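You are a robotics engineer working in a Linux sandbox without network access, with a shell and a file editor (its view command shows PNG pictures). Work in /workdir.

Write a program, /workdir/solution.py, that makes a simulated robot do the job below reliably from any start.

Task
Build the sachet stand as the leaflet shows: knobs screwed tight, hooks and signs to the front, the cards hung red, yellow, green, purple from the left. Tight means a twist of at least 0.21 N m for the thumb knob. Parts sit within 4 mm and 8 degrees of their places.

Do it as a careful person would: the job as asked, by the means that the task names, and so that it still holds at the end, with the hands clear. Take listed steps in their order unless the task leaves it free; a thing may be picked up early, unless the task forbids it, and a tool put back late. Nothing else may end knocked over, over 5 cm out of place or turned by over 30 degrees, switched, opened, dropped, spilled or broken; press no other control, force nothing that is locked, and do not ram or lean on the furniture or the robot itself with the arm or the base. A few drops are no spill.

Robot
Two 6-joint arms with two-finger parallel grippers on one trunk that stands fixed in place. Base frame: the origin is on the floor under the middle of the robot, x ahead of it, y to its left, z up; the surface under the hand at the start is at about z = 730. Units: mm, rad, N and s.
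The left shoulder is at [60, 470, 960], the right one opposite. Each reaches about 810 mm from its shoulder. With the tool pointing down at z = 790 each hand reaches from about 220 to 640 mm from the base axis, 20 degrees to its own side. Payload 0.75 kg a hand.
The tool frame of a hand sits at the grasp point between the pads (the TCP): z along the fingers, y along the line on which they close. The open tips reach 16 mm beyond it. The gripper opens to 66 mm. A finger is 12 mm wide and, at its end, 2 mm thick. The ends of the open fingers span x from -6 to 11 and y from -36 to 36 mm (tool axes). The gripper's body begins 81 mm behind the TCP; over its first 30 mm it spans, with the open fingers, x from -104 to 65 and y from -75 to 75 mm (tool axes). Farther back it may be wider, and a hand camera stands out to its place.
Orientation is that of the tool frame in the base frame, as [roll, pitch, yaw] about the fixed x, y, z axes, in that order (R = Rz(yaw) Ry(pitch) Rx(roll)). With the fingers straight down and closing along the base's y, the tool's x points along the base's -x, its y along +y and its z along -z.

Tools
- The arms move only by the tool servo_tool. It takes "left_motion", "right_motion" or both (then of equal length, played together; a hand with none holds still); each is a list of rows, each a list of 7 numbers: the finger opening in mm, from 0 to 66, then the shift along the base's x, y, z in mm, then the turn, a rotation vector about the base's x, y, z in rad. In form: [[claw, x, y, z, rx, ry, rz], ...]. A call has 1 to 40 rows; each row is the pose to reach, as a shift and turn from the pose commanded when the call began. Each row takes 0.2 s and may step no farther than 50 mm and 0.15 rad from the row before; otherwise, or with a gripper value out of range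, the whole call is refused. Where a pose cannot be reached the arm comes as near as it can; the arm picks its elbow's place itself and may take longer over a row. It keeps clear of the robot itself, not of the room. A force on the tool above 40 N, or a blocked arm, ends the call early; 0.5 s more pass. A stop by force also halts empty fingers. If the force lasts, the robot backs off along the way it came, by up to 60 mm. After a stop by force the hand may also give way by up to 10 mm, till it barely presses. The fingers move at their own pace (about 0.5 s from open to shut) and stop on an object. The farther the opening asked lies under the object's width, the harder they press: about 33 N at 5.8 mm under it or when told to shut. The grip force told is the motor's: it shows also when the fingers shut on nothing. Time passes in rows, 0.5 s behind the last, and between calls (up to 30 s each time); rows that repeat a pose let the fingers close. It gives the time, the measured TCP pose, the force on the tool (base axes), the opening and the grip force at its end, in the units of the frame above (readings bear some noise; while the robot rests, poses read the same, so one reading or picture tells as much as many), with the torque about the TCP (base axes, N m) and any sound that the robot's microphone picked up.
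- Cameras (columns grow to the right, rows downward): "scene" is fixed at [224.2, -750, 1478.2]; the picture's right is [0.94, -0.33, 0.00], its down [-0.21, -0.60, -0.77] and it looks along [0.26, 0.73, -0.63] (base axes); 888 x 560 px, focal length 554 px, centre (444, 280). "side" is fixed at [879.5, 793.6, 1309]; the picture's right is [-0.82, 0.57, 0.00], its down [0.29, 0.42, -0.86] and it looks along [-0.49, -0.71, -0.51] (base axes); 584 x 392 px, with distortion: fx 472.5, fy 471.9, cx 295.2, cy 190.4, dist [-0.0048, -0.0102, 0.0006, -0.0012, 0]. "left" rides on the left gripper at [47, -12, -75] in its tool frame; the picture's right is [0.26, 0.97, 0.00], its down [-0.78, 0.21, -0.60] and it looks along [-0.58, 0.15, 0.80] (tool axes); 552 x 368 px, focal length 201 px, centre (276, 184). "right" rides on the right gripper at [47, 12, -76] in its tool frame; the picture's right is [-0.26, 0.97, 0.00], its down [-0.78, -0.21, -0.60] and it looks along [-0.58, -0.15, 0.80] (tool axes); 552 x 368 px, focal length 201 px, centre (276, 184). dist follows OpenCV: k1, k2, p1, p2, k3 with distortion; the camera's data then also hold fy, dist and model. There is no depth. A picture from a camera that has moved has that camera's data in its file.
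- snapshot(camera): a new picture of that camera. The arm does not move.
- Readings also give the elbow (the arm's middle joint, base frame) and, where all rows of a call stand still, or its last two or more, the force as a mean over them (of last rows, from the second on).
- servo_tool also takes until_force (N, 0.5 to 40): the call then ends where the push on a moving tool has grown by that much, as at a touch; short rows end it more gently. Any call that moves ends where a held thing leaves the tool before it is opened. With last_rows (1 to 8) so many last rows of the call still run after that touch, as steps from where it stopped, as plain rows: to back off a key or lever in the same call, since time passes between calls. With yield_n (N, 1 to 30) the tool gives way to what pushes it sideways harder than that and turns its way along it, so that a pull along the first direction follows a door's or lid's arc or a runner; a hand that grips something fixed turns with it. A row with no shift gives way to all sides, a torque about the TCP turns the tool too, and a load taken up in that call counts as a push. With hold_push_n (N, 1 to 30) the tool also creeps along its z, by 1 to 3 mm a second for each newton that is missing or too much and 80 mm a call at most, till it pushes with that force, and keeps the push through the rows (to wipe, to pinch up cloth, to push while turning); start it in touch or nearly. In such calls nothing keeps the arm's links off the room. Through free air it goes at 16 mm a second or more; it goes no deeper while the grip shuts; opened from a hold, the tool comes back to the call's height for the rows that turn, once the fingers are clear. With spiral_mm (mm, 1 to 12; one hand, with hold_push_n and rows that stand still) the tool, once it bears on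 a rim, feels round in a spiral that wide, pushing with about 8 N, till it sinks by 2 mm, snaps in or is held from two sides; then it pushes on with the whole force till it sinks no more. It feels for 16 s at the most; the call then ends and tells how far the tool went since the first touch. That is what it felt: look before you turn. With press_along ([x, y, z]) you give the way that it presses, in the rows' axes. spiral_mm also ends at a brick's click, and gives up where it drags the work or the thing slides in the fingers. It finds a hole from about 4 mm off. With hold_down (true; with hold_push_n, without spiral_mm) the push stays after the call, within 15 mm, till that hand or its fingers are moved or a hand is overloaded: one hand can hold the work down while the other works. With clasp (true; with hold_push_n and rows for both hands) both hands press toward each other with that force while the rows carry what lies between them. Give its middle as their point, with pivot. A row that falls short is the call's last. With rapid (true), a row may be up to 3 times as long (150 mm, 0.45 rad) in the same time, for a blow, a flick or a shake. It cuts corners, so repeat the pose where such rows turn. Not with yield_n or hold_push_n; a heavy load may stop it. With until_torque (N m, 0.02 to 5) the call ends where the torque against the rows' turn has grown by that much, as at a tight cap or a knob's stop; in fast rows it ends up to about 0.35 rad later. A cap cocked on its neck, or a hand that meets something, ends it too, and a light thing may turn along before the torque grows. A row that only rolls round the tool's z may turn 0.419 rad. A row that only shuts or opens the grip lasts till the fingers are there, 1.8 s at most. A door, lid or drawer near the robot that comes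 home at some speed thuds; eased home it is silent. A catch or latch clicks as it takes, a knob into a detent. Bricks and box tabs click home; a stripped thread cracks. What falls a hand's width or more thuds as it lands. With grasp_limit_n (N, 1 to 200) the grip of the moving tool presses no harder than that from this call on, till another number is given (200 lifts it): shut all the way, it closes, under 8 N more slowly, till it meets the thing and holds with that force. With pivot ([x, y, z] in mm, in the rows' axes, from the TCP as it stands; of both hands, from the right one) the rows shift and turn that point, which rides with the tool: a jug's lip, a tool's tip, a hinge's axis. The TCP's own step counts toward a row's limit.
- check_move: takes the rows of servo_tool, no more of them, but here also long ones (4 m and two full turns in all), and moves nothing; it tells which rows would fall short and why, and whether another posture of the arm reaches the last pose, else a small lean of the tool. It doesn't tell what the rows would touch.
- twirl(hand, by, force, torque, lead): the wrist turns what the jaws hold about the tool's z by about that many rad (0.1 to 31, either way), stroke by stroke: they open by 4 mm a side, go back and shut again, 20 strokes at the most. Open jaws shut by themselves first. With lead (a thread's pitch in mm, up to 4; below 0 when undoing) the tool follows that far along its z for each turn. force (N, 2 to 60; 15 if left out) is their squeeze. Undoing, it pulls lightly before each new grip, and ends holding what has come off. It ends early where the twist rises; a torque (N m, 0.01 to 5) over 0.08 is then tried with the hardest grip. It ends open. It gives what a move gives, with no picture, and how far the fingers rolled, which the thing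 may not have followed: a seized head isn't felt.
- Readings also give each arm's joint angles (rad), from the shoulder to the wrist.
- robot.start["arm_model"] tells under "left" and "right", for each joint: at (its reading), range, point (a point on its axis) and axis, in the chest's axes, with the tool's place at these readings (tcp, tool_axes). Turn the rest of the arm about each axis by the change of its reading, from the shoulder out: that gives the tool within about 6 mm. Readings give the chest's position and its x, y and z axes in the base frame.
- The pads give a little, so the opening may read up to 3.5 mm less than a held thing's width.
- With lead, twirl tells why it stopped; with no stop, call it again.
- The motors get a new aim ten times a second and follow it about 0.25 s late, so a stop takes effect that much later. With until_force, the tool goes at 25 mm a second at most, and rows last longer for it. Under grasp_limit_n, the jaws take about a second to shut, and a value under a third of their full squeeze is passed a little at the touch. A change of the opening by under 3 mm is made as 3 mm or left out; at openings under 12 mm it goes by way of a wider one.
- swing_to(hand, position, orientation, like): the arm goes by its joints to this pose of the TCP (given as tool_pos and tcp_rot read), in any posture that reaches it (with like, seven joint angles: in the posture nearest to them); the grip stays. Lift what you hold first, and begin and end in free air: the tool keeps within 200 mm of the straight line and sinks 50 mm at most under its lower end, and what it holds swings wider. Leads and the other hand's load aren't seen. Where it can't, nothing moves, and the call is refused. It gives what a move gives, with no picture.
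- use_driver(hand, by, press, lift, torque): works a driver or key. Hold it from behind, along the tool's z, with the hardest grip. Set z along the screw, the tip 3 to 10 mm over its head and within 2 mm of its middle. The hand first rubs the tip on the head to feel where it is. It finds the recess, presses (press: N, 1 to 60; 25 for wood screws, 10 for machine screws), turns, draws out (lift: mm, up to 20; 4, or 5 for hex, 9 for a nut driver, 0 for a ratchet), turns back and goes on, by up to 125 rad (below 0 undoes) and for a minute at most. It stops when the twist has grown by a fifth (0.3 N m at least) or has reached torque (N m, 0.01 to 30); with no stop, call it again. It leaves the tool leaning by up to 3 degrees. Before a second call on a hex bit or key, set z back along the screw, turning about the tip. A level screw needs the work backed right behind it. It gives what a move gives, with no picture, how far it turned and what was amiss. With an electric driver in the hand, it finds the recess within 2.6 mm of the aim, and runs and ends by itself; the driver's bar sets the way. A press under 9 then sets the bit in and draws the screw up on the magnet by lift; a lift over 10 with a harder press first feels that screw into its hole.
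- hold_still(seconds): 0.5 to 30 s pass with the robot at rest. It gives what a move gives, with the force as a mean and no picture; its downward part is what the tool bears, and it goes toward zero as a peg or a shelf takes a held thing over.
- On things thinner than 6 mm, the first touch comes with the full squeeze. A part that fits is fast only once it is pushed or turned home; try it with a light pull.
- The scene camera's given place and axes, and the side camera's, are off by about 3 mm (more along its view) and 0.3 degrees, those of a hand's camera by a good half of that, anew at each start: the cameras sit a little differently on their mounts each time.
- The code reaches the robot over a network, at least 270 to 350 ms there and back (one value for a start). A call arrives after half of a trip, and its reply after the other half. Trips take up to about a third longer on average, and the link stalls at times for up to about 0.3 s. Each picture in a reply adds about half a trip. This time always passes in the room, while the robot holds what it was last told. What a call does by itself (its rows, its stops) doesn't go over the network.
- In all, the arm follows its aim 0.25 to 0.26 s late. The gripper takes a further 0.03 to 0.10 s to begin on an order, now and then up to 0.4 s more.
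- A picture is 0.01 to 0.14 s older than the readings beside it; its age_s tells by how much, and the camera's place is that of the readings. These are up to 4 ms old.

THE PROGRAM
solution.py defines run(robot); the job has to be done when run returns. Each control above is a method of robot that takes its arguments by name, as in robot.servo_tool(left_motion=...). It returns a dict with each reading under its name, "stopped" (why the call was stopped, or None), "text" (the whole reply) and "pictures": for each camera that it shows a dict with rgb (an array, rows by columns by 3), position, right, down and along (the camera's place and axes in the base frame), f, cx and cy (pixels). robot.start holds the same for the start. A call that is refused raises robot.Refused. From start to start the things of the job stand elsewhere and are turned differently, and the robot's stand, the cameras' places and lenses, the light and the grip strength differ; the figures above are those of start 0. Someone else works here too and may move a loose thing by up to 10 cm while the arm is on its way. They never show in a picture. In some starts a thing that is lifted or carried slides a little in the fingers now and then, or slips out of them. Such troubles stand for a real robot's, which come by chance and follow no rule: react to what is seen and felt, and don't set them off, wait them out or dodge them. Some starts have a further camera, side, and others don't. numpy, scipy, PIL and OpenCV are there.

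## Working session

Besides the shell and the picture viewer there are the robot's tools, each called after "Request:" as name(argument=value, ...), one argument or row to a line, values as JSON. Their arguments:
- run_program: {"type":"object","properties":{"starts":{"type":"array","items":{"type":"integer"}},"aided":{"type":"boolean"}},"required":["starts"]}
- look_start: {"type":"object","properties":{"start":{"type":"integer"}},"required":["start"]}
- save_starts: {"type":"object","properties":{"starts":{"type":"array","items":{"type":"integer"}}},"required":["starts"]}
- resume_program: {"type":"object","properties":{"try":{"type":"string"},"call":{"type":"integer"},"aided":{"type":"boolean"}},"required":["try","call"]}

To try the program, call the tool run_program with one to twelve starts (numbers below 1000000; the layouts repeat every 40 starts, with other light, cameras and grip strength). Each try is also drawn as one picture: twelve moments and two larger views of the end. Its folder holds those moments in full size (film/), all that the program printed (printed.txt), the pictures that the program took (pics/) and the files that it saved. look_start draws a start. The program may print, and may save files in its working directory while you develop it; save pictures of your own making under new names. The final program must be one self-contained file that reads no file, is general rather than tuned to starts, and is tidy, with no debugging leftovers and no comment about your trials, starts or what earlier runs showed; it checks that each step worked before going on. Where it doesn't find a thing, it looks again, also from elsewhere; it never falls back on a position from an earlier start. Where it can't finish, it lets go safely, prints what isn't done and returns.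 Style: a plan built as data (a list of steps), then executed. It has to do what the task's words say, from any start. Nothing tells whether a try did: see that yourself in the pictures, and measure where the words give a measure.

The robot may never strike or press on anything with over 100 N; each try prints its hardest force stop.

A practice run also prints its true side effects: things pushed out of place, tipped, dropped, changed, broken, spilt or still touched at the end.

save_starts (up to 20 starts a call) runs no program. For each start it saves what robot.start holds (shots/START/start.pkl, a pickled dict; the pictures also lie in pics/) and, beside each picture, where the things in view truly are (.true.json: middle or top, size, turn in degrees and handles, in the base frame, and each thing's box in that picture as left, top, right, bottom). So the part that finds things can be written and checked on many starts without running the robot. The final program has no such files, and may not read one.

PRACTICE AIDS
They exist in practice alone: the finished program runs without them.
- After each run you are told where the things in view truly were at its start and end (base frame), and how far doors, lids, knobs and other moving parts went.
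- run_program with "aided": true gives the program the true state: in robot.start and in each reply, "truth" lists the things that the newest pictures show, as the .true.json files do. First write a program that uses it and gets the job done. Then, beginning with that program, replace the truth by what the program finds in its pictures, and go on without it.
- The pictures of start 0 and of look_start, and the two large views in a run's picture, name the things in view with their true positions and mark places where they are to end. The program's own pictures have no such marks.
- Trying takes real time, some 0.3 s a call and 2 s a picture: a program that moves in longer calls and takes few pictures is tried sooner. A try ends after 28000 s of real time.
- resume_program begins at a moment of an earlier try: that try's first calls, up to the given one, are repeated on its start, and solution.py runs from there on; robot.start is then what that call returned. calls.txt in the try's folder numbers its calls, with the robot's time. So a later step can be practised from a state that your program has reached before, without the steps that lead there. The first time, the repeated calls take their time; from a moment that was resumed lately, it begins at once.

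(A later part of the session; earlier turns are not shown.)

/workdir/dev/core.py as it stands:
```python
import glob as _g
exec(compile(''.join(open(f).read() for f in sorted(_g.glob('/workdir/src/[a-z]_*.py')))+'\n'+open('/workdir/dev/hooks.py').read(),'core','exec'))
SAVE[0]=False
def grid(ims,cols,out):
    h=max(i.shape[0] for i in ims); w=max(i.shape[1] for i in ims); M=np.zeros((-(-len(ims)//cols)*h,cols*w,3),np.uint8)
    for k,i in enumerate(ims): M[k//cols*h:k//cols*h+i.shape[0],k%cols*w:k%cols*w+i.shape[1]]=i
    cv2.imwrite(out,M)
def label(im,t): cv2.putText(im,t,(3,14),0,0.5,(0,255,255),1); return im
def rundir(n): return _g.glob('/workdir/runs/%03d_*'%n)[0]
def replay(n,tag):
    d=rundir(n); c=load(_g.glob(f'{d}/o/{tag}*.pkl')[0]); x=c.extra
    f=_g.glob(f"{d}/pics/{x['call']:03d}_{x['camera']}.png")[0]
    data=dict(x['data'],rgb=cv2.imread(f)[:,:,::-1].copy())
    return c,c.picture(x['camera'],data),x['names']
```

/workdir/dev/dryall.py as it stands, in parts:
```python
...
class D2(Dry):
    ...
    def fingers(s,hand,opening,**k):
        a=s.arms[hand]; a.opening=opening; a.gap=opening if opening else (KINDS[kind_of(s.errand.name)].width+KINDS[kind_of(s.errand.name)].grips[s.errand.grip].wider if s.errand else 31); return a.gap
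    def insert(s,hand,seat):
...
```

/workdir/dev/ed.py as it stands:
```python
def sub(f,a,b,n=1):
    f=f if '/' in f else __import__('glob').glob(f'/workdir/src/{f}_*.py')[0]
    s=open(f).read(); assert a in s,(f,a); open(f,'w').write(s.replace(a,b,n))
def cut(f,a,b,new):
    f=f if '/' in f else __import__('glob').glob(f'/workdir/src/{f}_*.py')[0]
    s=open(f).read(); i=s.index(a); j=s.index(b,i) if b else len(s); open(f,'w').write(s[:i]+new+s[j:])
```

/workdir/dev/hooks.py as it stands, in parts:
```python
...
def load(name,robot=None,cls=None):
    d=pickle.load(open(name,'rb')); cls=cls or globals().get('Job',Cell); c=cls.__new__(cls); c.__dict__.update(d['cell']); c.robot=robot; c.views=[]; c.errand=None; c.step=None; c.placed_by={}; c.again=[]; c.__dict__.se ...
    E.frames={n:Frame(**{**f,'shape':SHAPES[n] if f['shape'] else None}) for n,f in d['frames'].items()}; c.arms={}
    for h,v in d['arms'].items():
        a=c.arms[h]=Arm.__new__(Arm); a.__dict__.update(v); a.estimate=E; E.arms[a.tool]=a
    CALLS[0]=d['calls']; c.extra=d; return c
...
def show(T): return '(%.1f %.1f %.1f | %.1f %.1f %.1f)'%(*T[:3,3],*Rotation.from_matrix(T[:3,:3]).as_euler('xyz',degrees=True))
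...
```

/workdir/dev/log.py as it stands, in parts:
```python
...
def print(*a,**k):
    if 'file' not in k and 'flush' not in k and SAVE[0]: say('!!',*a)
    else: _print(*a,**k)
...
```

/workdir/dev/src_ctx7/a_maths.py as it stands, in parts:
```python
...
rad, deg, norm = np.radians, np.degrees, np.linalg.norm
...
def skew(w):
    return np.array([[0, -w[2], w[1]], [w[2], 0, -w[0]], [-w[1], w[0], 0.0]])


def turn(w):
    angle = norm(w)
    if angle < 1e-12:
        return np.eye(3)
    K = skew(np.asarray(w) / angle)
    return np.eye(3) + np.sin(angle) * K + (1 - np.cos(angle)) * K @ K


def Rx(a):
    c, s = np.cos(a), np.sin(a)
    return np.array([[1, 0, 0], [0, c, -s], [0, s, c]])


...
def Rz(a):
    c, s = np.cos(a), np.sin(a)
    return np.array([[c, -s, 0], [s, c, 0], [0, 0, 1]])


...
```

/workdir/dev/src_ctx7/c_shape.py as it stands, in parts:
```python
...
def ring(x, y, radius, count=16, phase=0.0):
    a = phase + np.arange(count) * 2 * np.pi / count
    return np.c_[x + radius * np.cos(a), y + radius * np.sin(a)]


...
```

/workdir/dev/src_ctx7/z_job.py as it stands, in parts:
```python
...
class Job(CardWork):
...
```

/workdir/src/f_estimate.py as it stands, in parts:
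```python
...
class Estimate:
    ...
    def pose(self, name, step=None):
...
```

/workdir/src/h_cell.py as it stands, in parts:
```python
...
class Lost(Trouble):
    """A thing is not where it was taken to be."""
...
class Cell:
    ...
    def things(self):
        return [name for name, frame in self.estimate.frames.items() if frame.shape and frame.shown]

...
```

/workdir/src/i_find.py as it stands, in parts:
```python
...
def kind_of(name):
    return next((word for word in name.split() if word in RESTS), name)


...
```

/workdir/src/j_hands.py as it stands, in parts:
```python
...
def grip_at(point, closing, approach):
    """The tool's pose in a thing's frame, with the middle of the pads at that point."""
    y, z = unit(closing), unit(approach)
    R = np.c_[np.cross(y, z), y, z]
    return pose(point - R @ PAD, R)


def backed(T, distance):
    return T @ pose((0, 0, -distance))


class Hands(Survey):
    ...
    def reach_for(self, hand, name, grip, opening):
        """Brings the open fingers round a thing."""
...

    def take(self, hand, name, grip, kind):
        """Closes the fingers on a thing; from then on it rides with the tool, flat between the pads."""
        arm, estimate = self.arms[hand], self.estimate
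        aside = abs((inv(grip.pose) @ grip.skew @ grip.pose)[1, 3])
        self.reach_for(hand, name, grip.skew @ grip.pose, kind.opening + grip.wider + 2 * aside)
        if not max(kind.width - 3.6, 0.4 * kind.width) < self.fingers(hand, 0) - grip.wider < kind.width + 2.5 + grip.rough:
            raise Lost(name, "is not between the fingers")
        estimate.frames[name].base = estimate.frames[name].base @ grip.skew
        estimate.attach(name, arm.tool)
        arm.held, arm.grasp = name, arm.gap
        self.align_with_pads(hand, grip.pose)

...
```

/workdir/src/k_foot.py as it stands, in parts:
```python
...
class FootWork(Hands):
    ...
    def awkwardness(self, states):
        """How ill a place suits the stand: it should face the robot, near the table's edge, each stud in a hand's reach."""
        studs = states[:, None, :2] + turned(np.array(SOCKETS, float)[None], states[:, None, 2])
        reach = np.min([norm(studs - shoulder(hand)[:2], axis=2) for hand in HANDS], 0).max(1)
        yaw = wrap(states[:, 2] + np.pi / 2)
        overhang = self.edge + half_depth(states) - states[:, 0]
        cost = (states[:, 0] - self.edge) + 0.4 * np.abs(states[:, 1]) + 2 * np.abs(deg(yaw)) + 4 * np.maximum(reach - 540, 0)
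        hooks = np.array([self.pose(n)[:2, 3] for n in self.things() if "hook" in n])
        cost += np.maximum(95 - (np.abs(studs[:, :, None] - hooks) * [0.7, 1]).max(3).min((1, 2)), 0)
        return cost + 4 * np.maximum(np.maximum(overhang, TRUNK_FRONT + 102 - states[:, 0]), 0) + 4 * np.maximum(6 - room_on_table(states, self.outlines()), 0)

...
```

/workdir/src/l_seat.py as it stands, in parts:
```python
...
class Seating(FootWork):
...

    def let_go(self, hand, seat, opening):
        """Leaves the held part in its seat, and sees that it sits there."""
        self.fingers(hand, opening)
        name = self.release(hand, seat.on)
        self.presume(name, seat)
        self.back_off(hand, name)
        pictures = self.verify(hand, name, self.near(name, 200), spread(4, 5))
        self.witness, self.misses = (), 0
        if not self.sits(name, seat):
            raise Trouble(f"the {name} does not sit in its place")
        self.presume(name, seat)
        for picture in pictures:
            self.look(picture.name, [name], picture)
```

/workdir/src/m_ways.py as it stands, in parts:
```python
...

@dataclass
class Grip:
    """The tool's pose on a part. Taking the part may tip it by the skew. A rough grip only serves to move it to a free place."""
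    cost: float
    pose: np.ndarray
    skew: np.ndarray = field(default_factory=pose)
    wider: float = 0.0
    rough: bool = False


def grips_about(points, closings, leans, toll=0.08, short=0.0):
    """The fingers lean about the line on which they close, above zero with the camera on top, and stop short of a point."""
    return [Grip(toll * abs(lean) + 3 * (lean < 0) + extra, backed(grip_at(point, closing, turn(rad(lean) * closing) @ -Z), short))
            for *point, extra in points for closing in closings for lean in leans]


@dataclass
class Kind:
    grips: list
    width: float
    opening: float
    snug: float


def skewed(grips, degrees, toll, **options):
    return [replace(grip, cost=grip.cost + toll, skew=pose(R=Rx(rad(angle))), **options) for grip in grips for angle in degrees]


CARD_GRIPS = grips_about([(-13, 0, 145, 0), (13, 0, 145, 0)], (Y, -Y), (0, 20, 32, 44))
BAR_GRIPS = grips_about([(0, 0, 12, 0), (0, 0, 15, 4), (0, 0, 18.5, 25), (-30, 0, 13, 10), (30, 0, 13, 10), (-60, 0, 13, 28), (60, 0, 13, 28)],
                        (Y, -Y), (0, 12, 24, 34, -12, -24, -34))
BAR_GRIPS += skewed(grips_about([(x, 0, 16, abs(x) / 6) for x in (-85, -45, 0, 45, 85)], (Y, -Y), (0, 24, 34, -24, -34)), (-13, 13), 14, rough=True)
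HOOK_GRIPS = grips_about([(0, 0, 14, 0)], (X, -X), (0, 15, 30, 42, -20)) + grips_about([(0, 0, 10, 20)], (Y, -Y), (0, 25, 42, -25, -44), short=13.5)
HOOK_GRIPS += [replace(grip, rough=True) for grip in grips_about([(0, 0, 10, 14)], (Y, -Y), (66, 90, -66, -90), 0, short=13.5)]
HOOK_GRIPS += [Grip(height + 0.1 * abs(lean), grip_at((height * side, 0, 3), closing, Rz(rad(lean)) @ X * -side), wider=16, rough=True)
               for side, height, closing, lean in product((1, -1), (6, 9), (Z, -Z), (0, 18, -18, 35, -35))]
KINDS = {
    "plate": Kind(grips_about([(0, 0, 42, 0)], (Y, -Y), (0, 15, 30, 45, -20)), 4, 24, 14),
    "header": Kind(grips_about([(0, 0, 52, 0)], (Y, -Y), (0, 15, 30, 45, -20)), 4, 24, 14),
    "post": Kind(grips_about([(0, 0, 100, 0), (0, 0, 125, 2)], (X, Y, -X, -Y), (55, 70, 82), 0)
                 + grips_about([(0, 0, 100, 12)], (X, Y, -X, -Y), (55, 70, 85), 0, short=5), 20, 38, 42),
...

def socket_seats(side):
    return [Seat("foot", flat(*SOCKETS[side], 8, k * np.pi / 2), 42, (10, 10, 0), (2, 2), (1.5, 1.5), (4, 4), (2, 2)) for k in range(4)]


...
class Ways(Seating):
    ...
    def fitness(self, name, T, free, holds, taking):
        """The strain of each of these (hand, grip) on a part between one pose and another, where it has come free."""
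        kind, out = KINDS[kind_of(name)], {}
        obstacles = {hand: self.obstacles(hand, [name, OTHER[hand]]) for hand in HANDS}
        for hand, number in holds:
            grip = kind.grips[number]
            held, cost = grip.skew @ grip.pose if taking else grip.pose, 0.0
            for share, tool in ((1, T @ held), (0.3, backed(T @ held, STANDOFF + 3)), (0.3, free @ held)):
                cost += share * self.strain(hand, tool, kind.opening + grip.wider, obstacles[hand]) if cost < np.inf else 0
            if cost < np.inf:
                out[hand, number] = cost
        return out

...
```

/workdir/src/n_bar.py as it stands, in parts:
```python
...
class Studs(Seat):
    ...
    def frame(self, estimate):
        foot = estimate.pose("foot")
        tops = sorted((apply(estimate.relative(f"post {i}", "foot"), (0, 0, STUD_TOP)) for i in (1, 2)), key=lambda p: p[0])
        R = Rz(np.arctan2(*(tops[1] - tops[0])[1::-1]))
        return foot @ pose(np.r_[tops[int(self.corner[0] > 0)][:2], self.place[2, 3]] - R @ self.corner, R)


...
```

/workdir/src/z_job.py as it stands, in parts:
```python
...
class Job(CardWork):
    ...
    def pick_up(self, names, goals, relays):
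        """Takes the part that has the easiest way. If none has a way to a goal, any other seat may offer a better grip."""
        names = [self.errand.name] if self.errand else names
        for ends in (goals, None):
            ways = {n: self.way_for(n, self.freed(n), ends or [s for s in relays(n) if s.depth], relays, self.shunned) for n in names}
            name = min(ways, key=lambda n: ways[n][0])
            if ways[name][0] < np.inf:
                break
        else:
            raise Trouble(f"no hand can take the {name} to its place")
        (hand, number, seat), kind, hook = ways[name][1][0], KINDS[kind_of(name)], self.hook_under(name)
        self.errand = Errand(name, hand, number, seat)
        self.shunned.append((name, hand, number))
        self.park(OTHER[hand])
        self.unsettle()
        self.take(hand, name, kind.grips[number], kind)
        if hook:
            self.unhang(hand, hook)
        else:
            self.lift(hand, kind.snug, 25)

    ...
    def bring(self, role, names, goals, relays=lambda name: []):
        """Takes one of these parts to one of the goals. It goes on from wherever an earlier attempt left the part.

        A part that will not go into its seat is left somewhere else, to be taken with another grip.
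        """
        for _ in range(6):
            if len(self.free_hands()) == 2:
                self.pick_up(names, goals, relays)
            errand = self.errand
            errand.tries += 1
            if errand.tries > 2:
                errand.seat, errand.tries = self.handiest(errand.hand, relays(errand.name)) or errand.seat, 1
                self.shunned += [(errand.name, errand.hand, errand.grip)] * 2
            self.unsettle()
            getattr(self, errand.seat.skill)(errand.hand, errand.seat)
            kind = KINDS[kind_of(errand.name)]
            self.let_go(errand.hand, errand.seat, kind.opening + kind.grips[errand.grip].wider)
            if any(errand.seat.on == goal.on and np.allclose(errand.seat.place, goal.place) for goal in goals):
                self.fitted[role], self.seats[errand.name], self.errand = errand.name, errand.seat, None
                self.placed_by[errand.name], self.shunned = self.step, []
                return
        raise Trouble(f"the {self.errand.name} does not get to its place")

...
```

```bash
cd /workdir/dev; cat > t1.py <<'E'
from ed import *
cut('m','@dataclass\nclass Grip','def socket_seats','''@dataclass
class Grip:
    """The tool's pose on a part. Taking the part may tip it by the skew. A rough grip only serves to move it to a free place."""
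    cost: float
    pose: np.ndarray
    width: float
    opening: float
    skew: np.ndarray = field(default_factory=pose)
    rough: bool = False


def grips_about(points, closings, leans, width, opening, toll=0.08, short=0.0):
    """The fingers lean about the line on which they close, above zero with the camera on top, and stop short of a point."""
    return [Grip(toll * abs(lean) + 3 * (lean < 0) + extra, backed(grip_at(point, closing, turn(rad(lean) * closing) @ -Z), short), width, opening)
            for (*point, extra), closing, lean in product(points, closings, leans)]


def variants(grips, toll, **changes):
    return [replace(grip, cost=grip.cost + toll, **changes) for grip in grips]


def bar_grips():
    places = [(0, 0, 12, 0), (0, 0, 15, 4), (0, 0, 18.5, 25), (-30, 0, 13, 10), (30, 0, 13, 10), (-60, 0, 13, 28), (60, 0, 13, 28)]
    grips = grips_about(places, (Y, -Y), (0, 12, 24, 34, 44, -12, -24, -34), 34, 52)
    far = grips_about([(x, 0, 16, abs(x) / 6) for x in (-85, -45, 0, 45, 85)], (Y, -Y), (0, 24, 34, -24, -34), 35, 58)
    return grips + [grip for angle in (-13, 13) for grip in variants(far, 14, skew=pose(R=Rx(rad(angle))), rough=True)]


def hook_grips():
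    """A hook that lies on its side is pinched beside its wire, or taken by the two ends of its block and peg."""
    grips = grips_about([(0, 0, 14, 0)], (X, -X), (0, 15, 30, 42, -20), 14, 28)
    grips += grips_about([(0, 0, 10, 20)], (Y, -Y), (0, 25, 42, -25, -44), 14, 28, short=13.5)
    grips += variants(grips_about([(0, 0, 10, 0)], (Y, -Y), (66, 90, -66, -90), 14, 28, 0, 13.5), 14, rough=True)
    ends = [Grip(height + 0.1 * abs(lean), grip_at((height * side, 0, 3), closing, Rz(rad(lean)) @ X * -side), 30, 46, rough=True)
            for side, height, closing, lean in product((1, -1), (6, 9), (Z, -Z), (0, 18, -18, 35, -35))]
    return grips + ends + variants(ends, 12, opening=38)


Kind = namedtuple("Kind", "grips snug")
AROUND = (X, Y, -X, -Y)
CARD_GRIPS = grips_about([(-13, 0, 145, 0), (13, 0, 145, 0)], (Y, -Y), (0, 20, 32, 44), 1.5, 20)
KINDS = {
    "plate": Kind(grips_about([(0, 0, 42, 0)], (Y, -Y), (0, 15, 30, 45, -20), 4, 24), 14),
    "header": Kind(grips_about([(0, 0, 52, 0)], (Y, -Y), (0, 15, 30, 45, -20), 4, 24), 14),
    "post": Kind(grips_about([(0, 0, 100, 0), (0, 0, 125, 2)], AROUND, (55, 70, 82), 20, 38, 0)
                 + grips_about([(0, 0, 100, 12)], AROUND, (55, 70, 85), 20, 38, 0, short=5), 42),
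    "bar": Kind(bar_grips(), 0),
    "knob": Kind(grips_about([(0, 0, 13.5, 0)], np.c_[ring(0, 0, 1, 8), np.zeros(8)], (0, 18, 32, 45, 58, -22, -38), 27.7, 46), 0),
    "hook": Kind(hook_grips(), 12),
    "card": Kind(CARD_GRIPS + variants(CARD_GRIPS, 12, skew=pose(R=Rx(rad(3))), opening=34), 30)}


''')
sub('m','kind.opening + grip.wider','grip.opening')
sub('m','''        kind, out = KINDS[kind_of(name)], {}
''','''        grips, out = KINDS[kind_of(name)].grips, {}
''')
sub('m','grip = kind.grips[number]','grip = grips[number]')
sub('j','def take(self, hand, name, grip, kind):','def take(self, hand, name, grip):')
cut('j','        aside = abs(','            raise Lost(name, "is not between','''        self.reach_for(hand, name, grip.skew @ grip.pose, grip.opening)
        if not max(grip.width - 3.6, 0.4 * grip.width) < self.fingers(hand, 0) < grip.width + 2.5:
''')
sub('z','kind.grips[number], kind)','kind.grips[number])')
sub('z','''            kind = KINDS[kind_of(errand.name)]
            self.let_go(errand.hand, errand.seat, kind.opening + kind.grips[errand.grip].wider)
''','''            self.let_go(errand.hand, errand.seat)
''')
sub('l','def let_go(self, hand, seat, opening):','def let_go(self, hand, seat):')
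sub('l','self.fingers(hand, opening)\n        name = self.release','self.fingers(hand, min(self.arms[hand].gap + 17, 66))\n        name = self.release')
sub('k','''        hooks = np.array([self.pose(n)[:2, 3] for n in self.things() if "hook" in n])
        cost += np.maximum(95 - (np.abs(studs[:, :, None] - hooks) * [0.7, 1]).max(3).min((1, 2)), 0)
''','''        hooks = np.array([self.pose(n) for n in self.things() if "hook" in n])
        room = (np.abs(studs[:, :, None] - hooks[:, :2, 3]) * [0.7, 1]).max(3) - 45 * np.abs(hooks[:, 2, 0])
        cost += np.maximum(95 - room.min((1, 2)), 0)
''')
sub('./dryall.py','(KINDS[kind_of(s.errand.name)].width+KINDS[kind_of(s.errand.name)].grips[s.errand.grip].wider if','(KINDS[kind_of(s.errand.name)].grips[s.errand.grip].width if')
E
python3 t1.py; cat > t2.py <<'E'
from rp import *
for s,tag,f,a in ((62,'s14',Job.fit_hook,0),(44,'s06',Job.fit_bar,None)):
    c=load('../runs/044_start%d/%s.pkl'%(s,tag)); t=time.time()
    class Stop(Exception): pass
    def park(h): raise Stop()
    c.park=park; wf=c.way_for
    def w(name,*k):
        r=wf(name,*k); print(s,name,show(c.pose(name)),round(r[0],1),[(h,n,x.on,type(x).__name__,x.frame(c.estimate)[:3,3].round()) for h,n,x in r[1]],'%.0fs'%(time.time()-t)); return r
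    c.way_for=w
    try: f(c,*([a] if a is not None else []))
    except (Stop,Trouble) as e: print(repr(e))
E
python3 t2.py | cut -c1-250; cat dry.py | cut -c1-200
```

```text
62 hook 4 (462.3 246.8 740.6 | -174.3 77.0 75.1) inf [] 0s
62 hook 4 (462.3 246.8 740.6 | -174.3 77.0 75.1) inf [] 1s
Trouble('no hand can take the hook 4 to its place')
44 bar (636.7 270.1 734.3 | -14.8 -0.0 -89.0) inf [] 2s
44 bar (636.7 270.1 734.3 | -14.8 -0.0 -89.0) inf [] 2s
Trouble('no hand can take the bar to its place')
# kinematic dry run: no physics, no pictures
exec(open('/workdir/dev/core.py').read()); exec(open('/workdir/dev/log.py').read())
lay=pickle.load(open('/workdir/dev/layouts.pkl','rb'))
class R:
    class Refused(Exception): pass
VERB=[False]; _say=say
def say(*a):
    if VERB[0]: _say(*a)
class Dry(Job):
    def call(s,control,**k): return {'stopped':None,'text':''}
    def follow(s,hand,path,free=True,**k):
        a=s.arms[hand]; s.rows+=len(path)+6; a.q=np.array(path[-1]); a.load=gravity_load(hand,a.q); a.command=forward(hand,a.q)
    urge=lambda s,hand,path,*a: s.follow(hand,path)
    def send(s,*a,**k): return None
    def regain_step(s,hand): s.arms[hand].in_step=True
    def fingers(s,hand,opening,**k):
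        a=s.arms[hand]; a.opening=opening; a.gap=opening if opening else 31; return a.gap
    def park_(s): pass
    def look(s,camera,names,*a,**k): return Fit(None,None,0,dict.fromkeys(names,1.0),dict.fromkeys(names,100))
def dry(n,cls=None):
    r=R(); r.start=pickle.load(open(f'/workdir/shots/{n}/start.pkl','rb')); TRUTH.clear(); TRUTH.update(lay[n]['T']); c=(cls or Dry)(r); c.rows=0
    from_truth(c); c.unsurveyed=set()
    front=min(corners(placed(c.pose(n),SHAPES[n].boxes[:1]))[0,:,0].min() for n in ('left tray','right tray')); table(c,min(front-25,292))
    return c
```

```bash
cd /workdir; ls; ls src dev; wc -c src/*.py
```

```text
G
L
O
build.py
dev
mont.py
pics
runs
shots
solution.py
src
start0
summ.py
v
dev:
__pycache__
base.py
cal1.py
cal2.py
cal3.py
cams17.pkl
core.py
dry.py
dryall.py
dryfoot.py
ed.py
err1.py
fit17.pkl
footlim.py
hooks.py
k_foot_old.txt
kin.py
layouts.pkl
log.py
par.json
rp.py
shapes0.py
src_ctx7
surv.py
t1.py
t2.py
t_mat.py
why.py
why2.py
x1.py
x10.py
x11.py
x12.py
x2.py
x3.py
x4.py
x5.py
x50.py
x6.py
x7.py
x8.py
x9.py

src:
a_maths.py
b_kinematics.py
c_shape.py
d_parts.py
e_picture.py
f_estimate.py
g_arm.py
h_cell.py
i_find.py
j_hands.py
k_foot.py
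l_seat.py
m_ways.py
n_bar.py
o_knobs.py
p_cards.py
z_job.py
  2273 src/a_maths.py
  3357 src/b_kinematics.py
  6861 src/c_shape.py
  6540 src/d_parts.py
  5828 src/e_picture.py
 18335 src/f_estimate.py
  7977 src/g_arm.py
 14763 src/h_cell.py
 22780 src/i_find.py
  3807 src/j_hands.py
 12441 src/k_foot.py
 12212 src/l_seat.py
  7095 src/m_ways.py
  2194 src/n_bar.py
  4154 src/o_knobs.py
  2670 src/p_cards.py
 11434 src/z_job.py
144721 total
```

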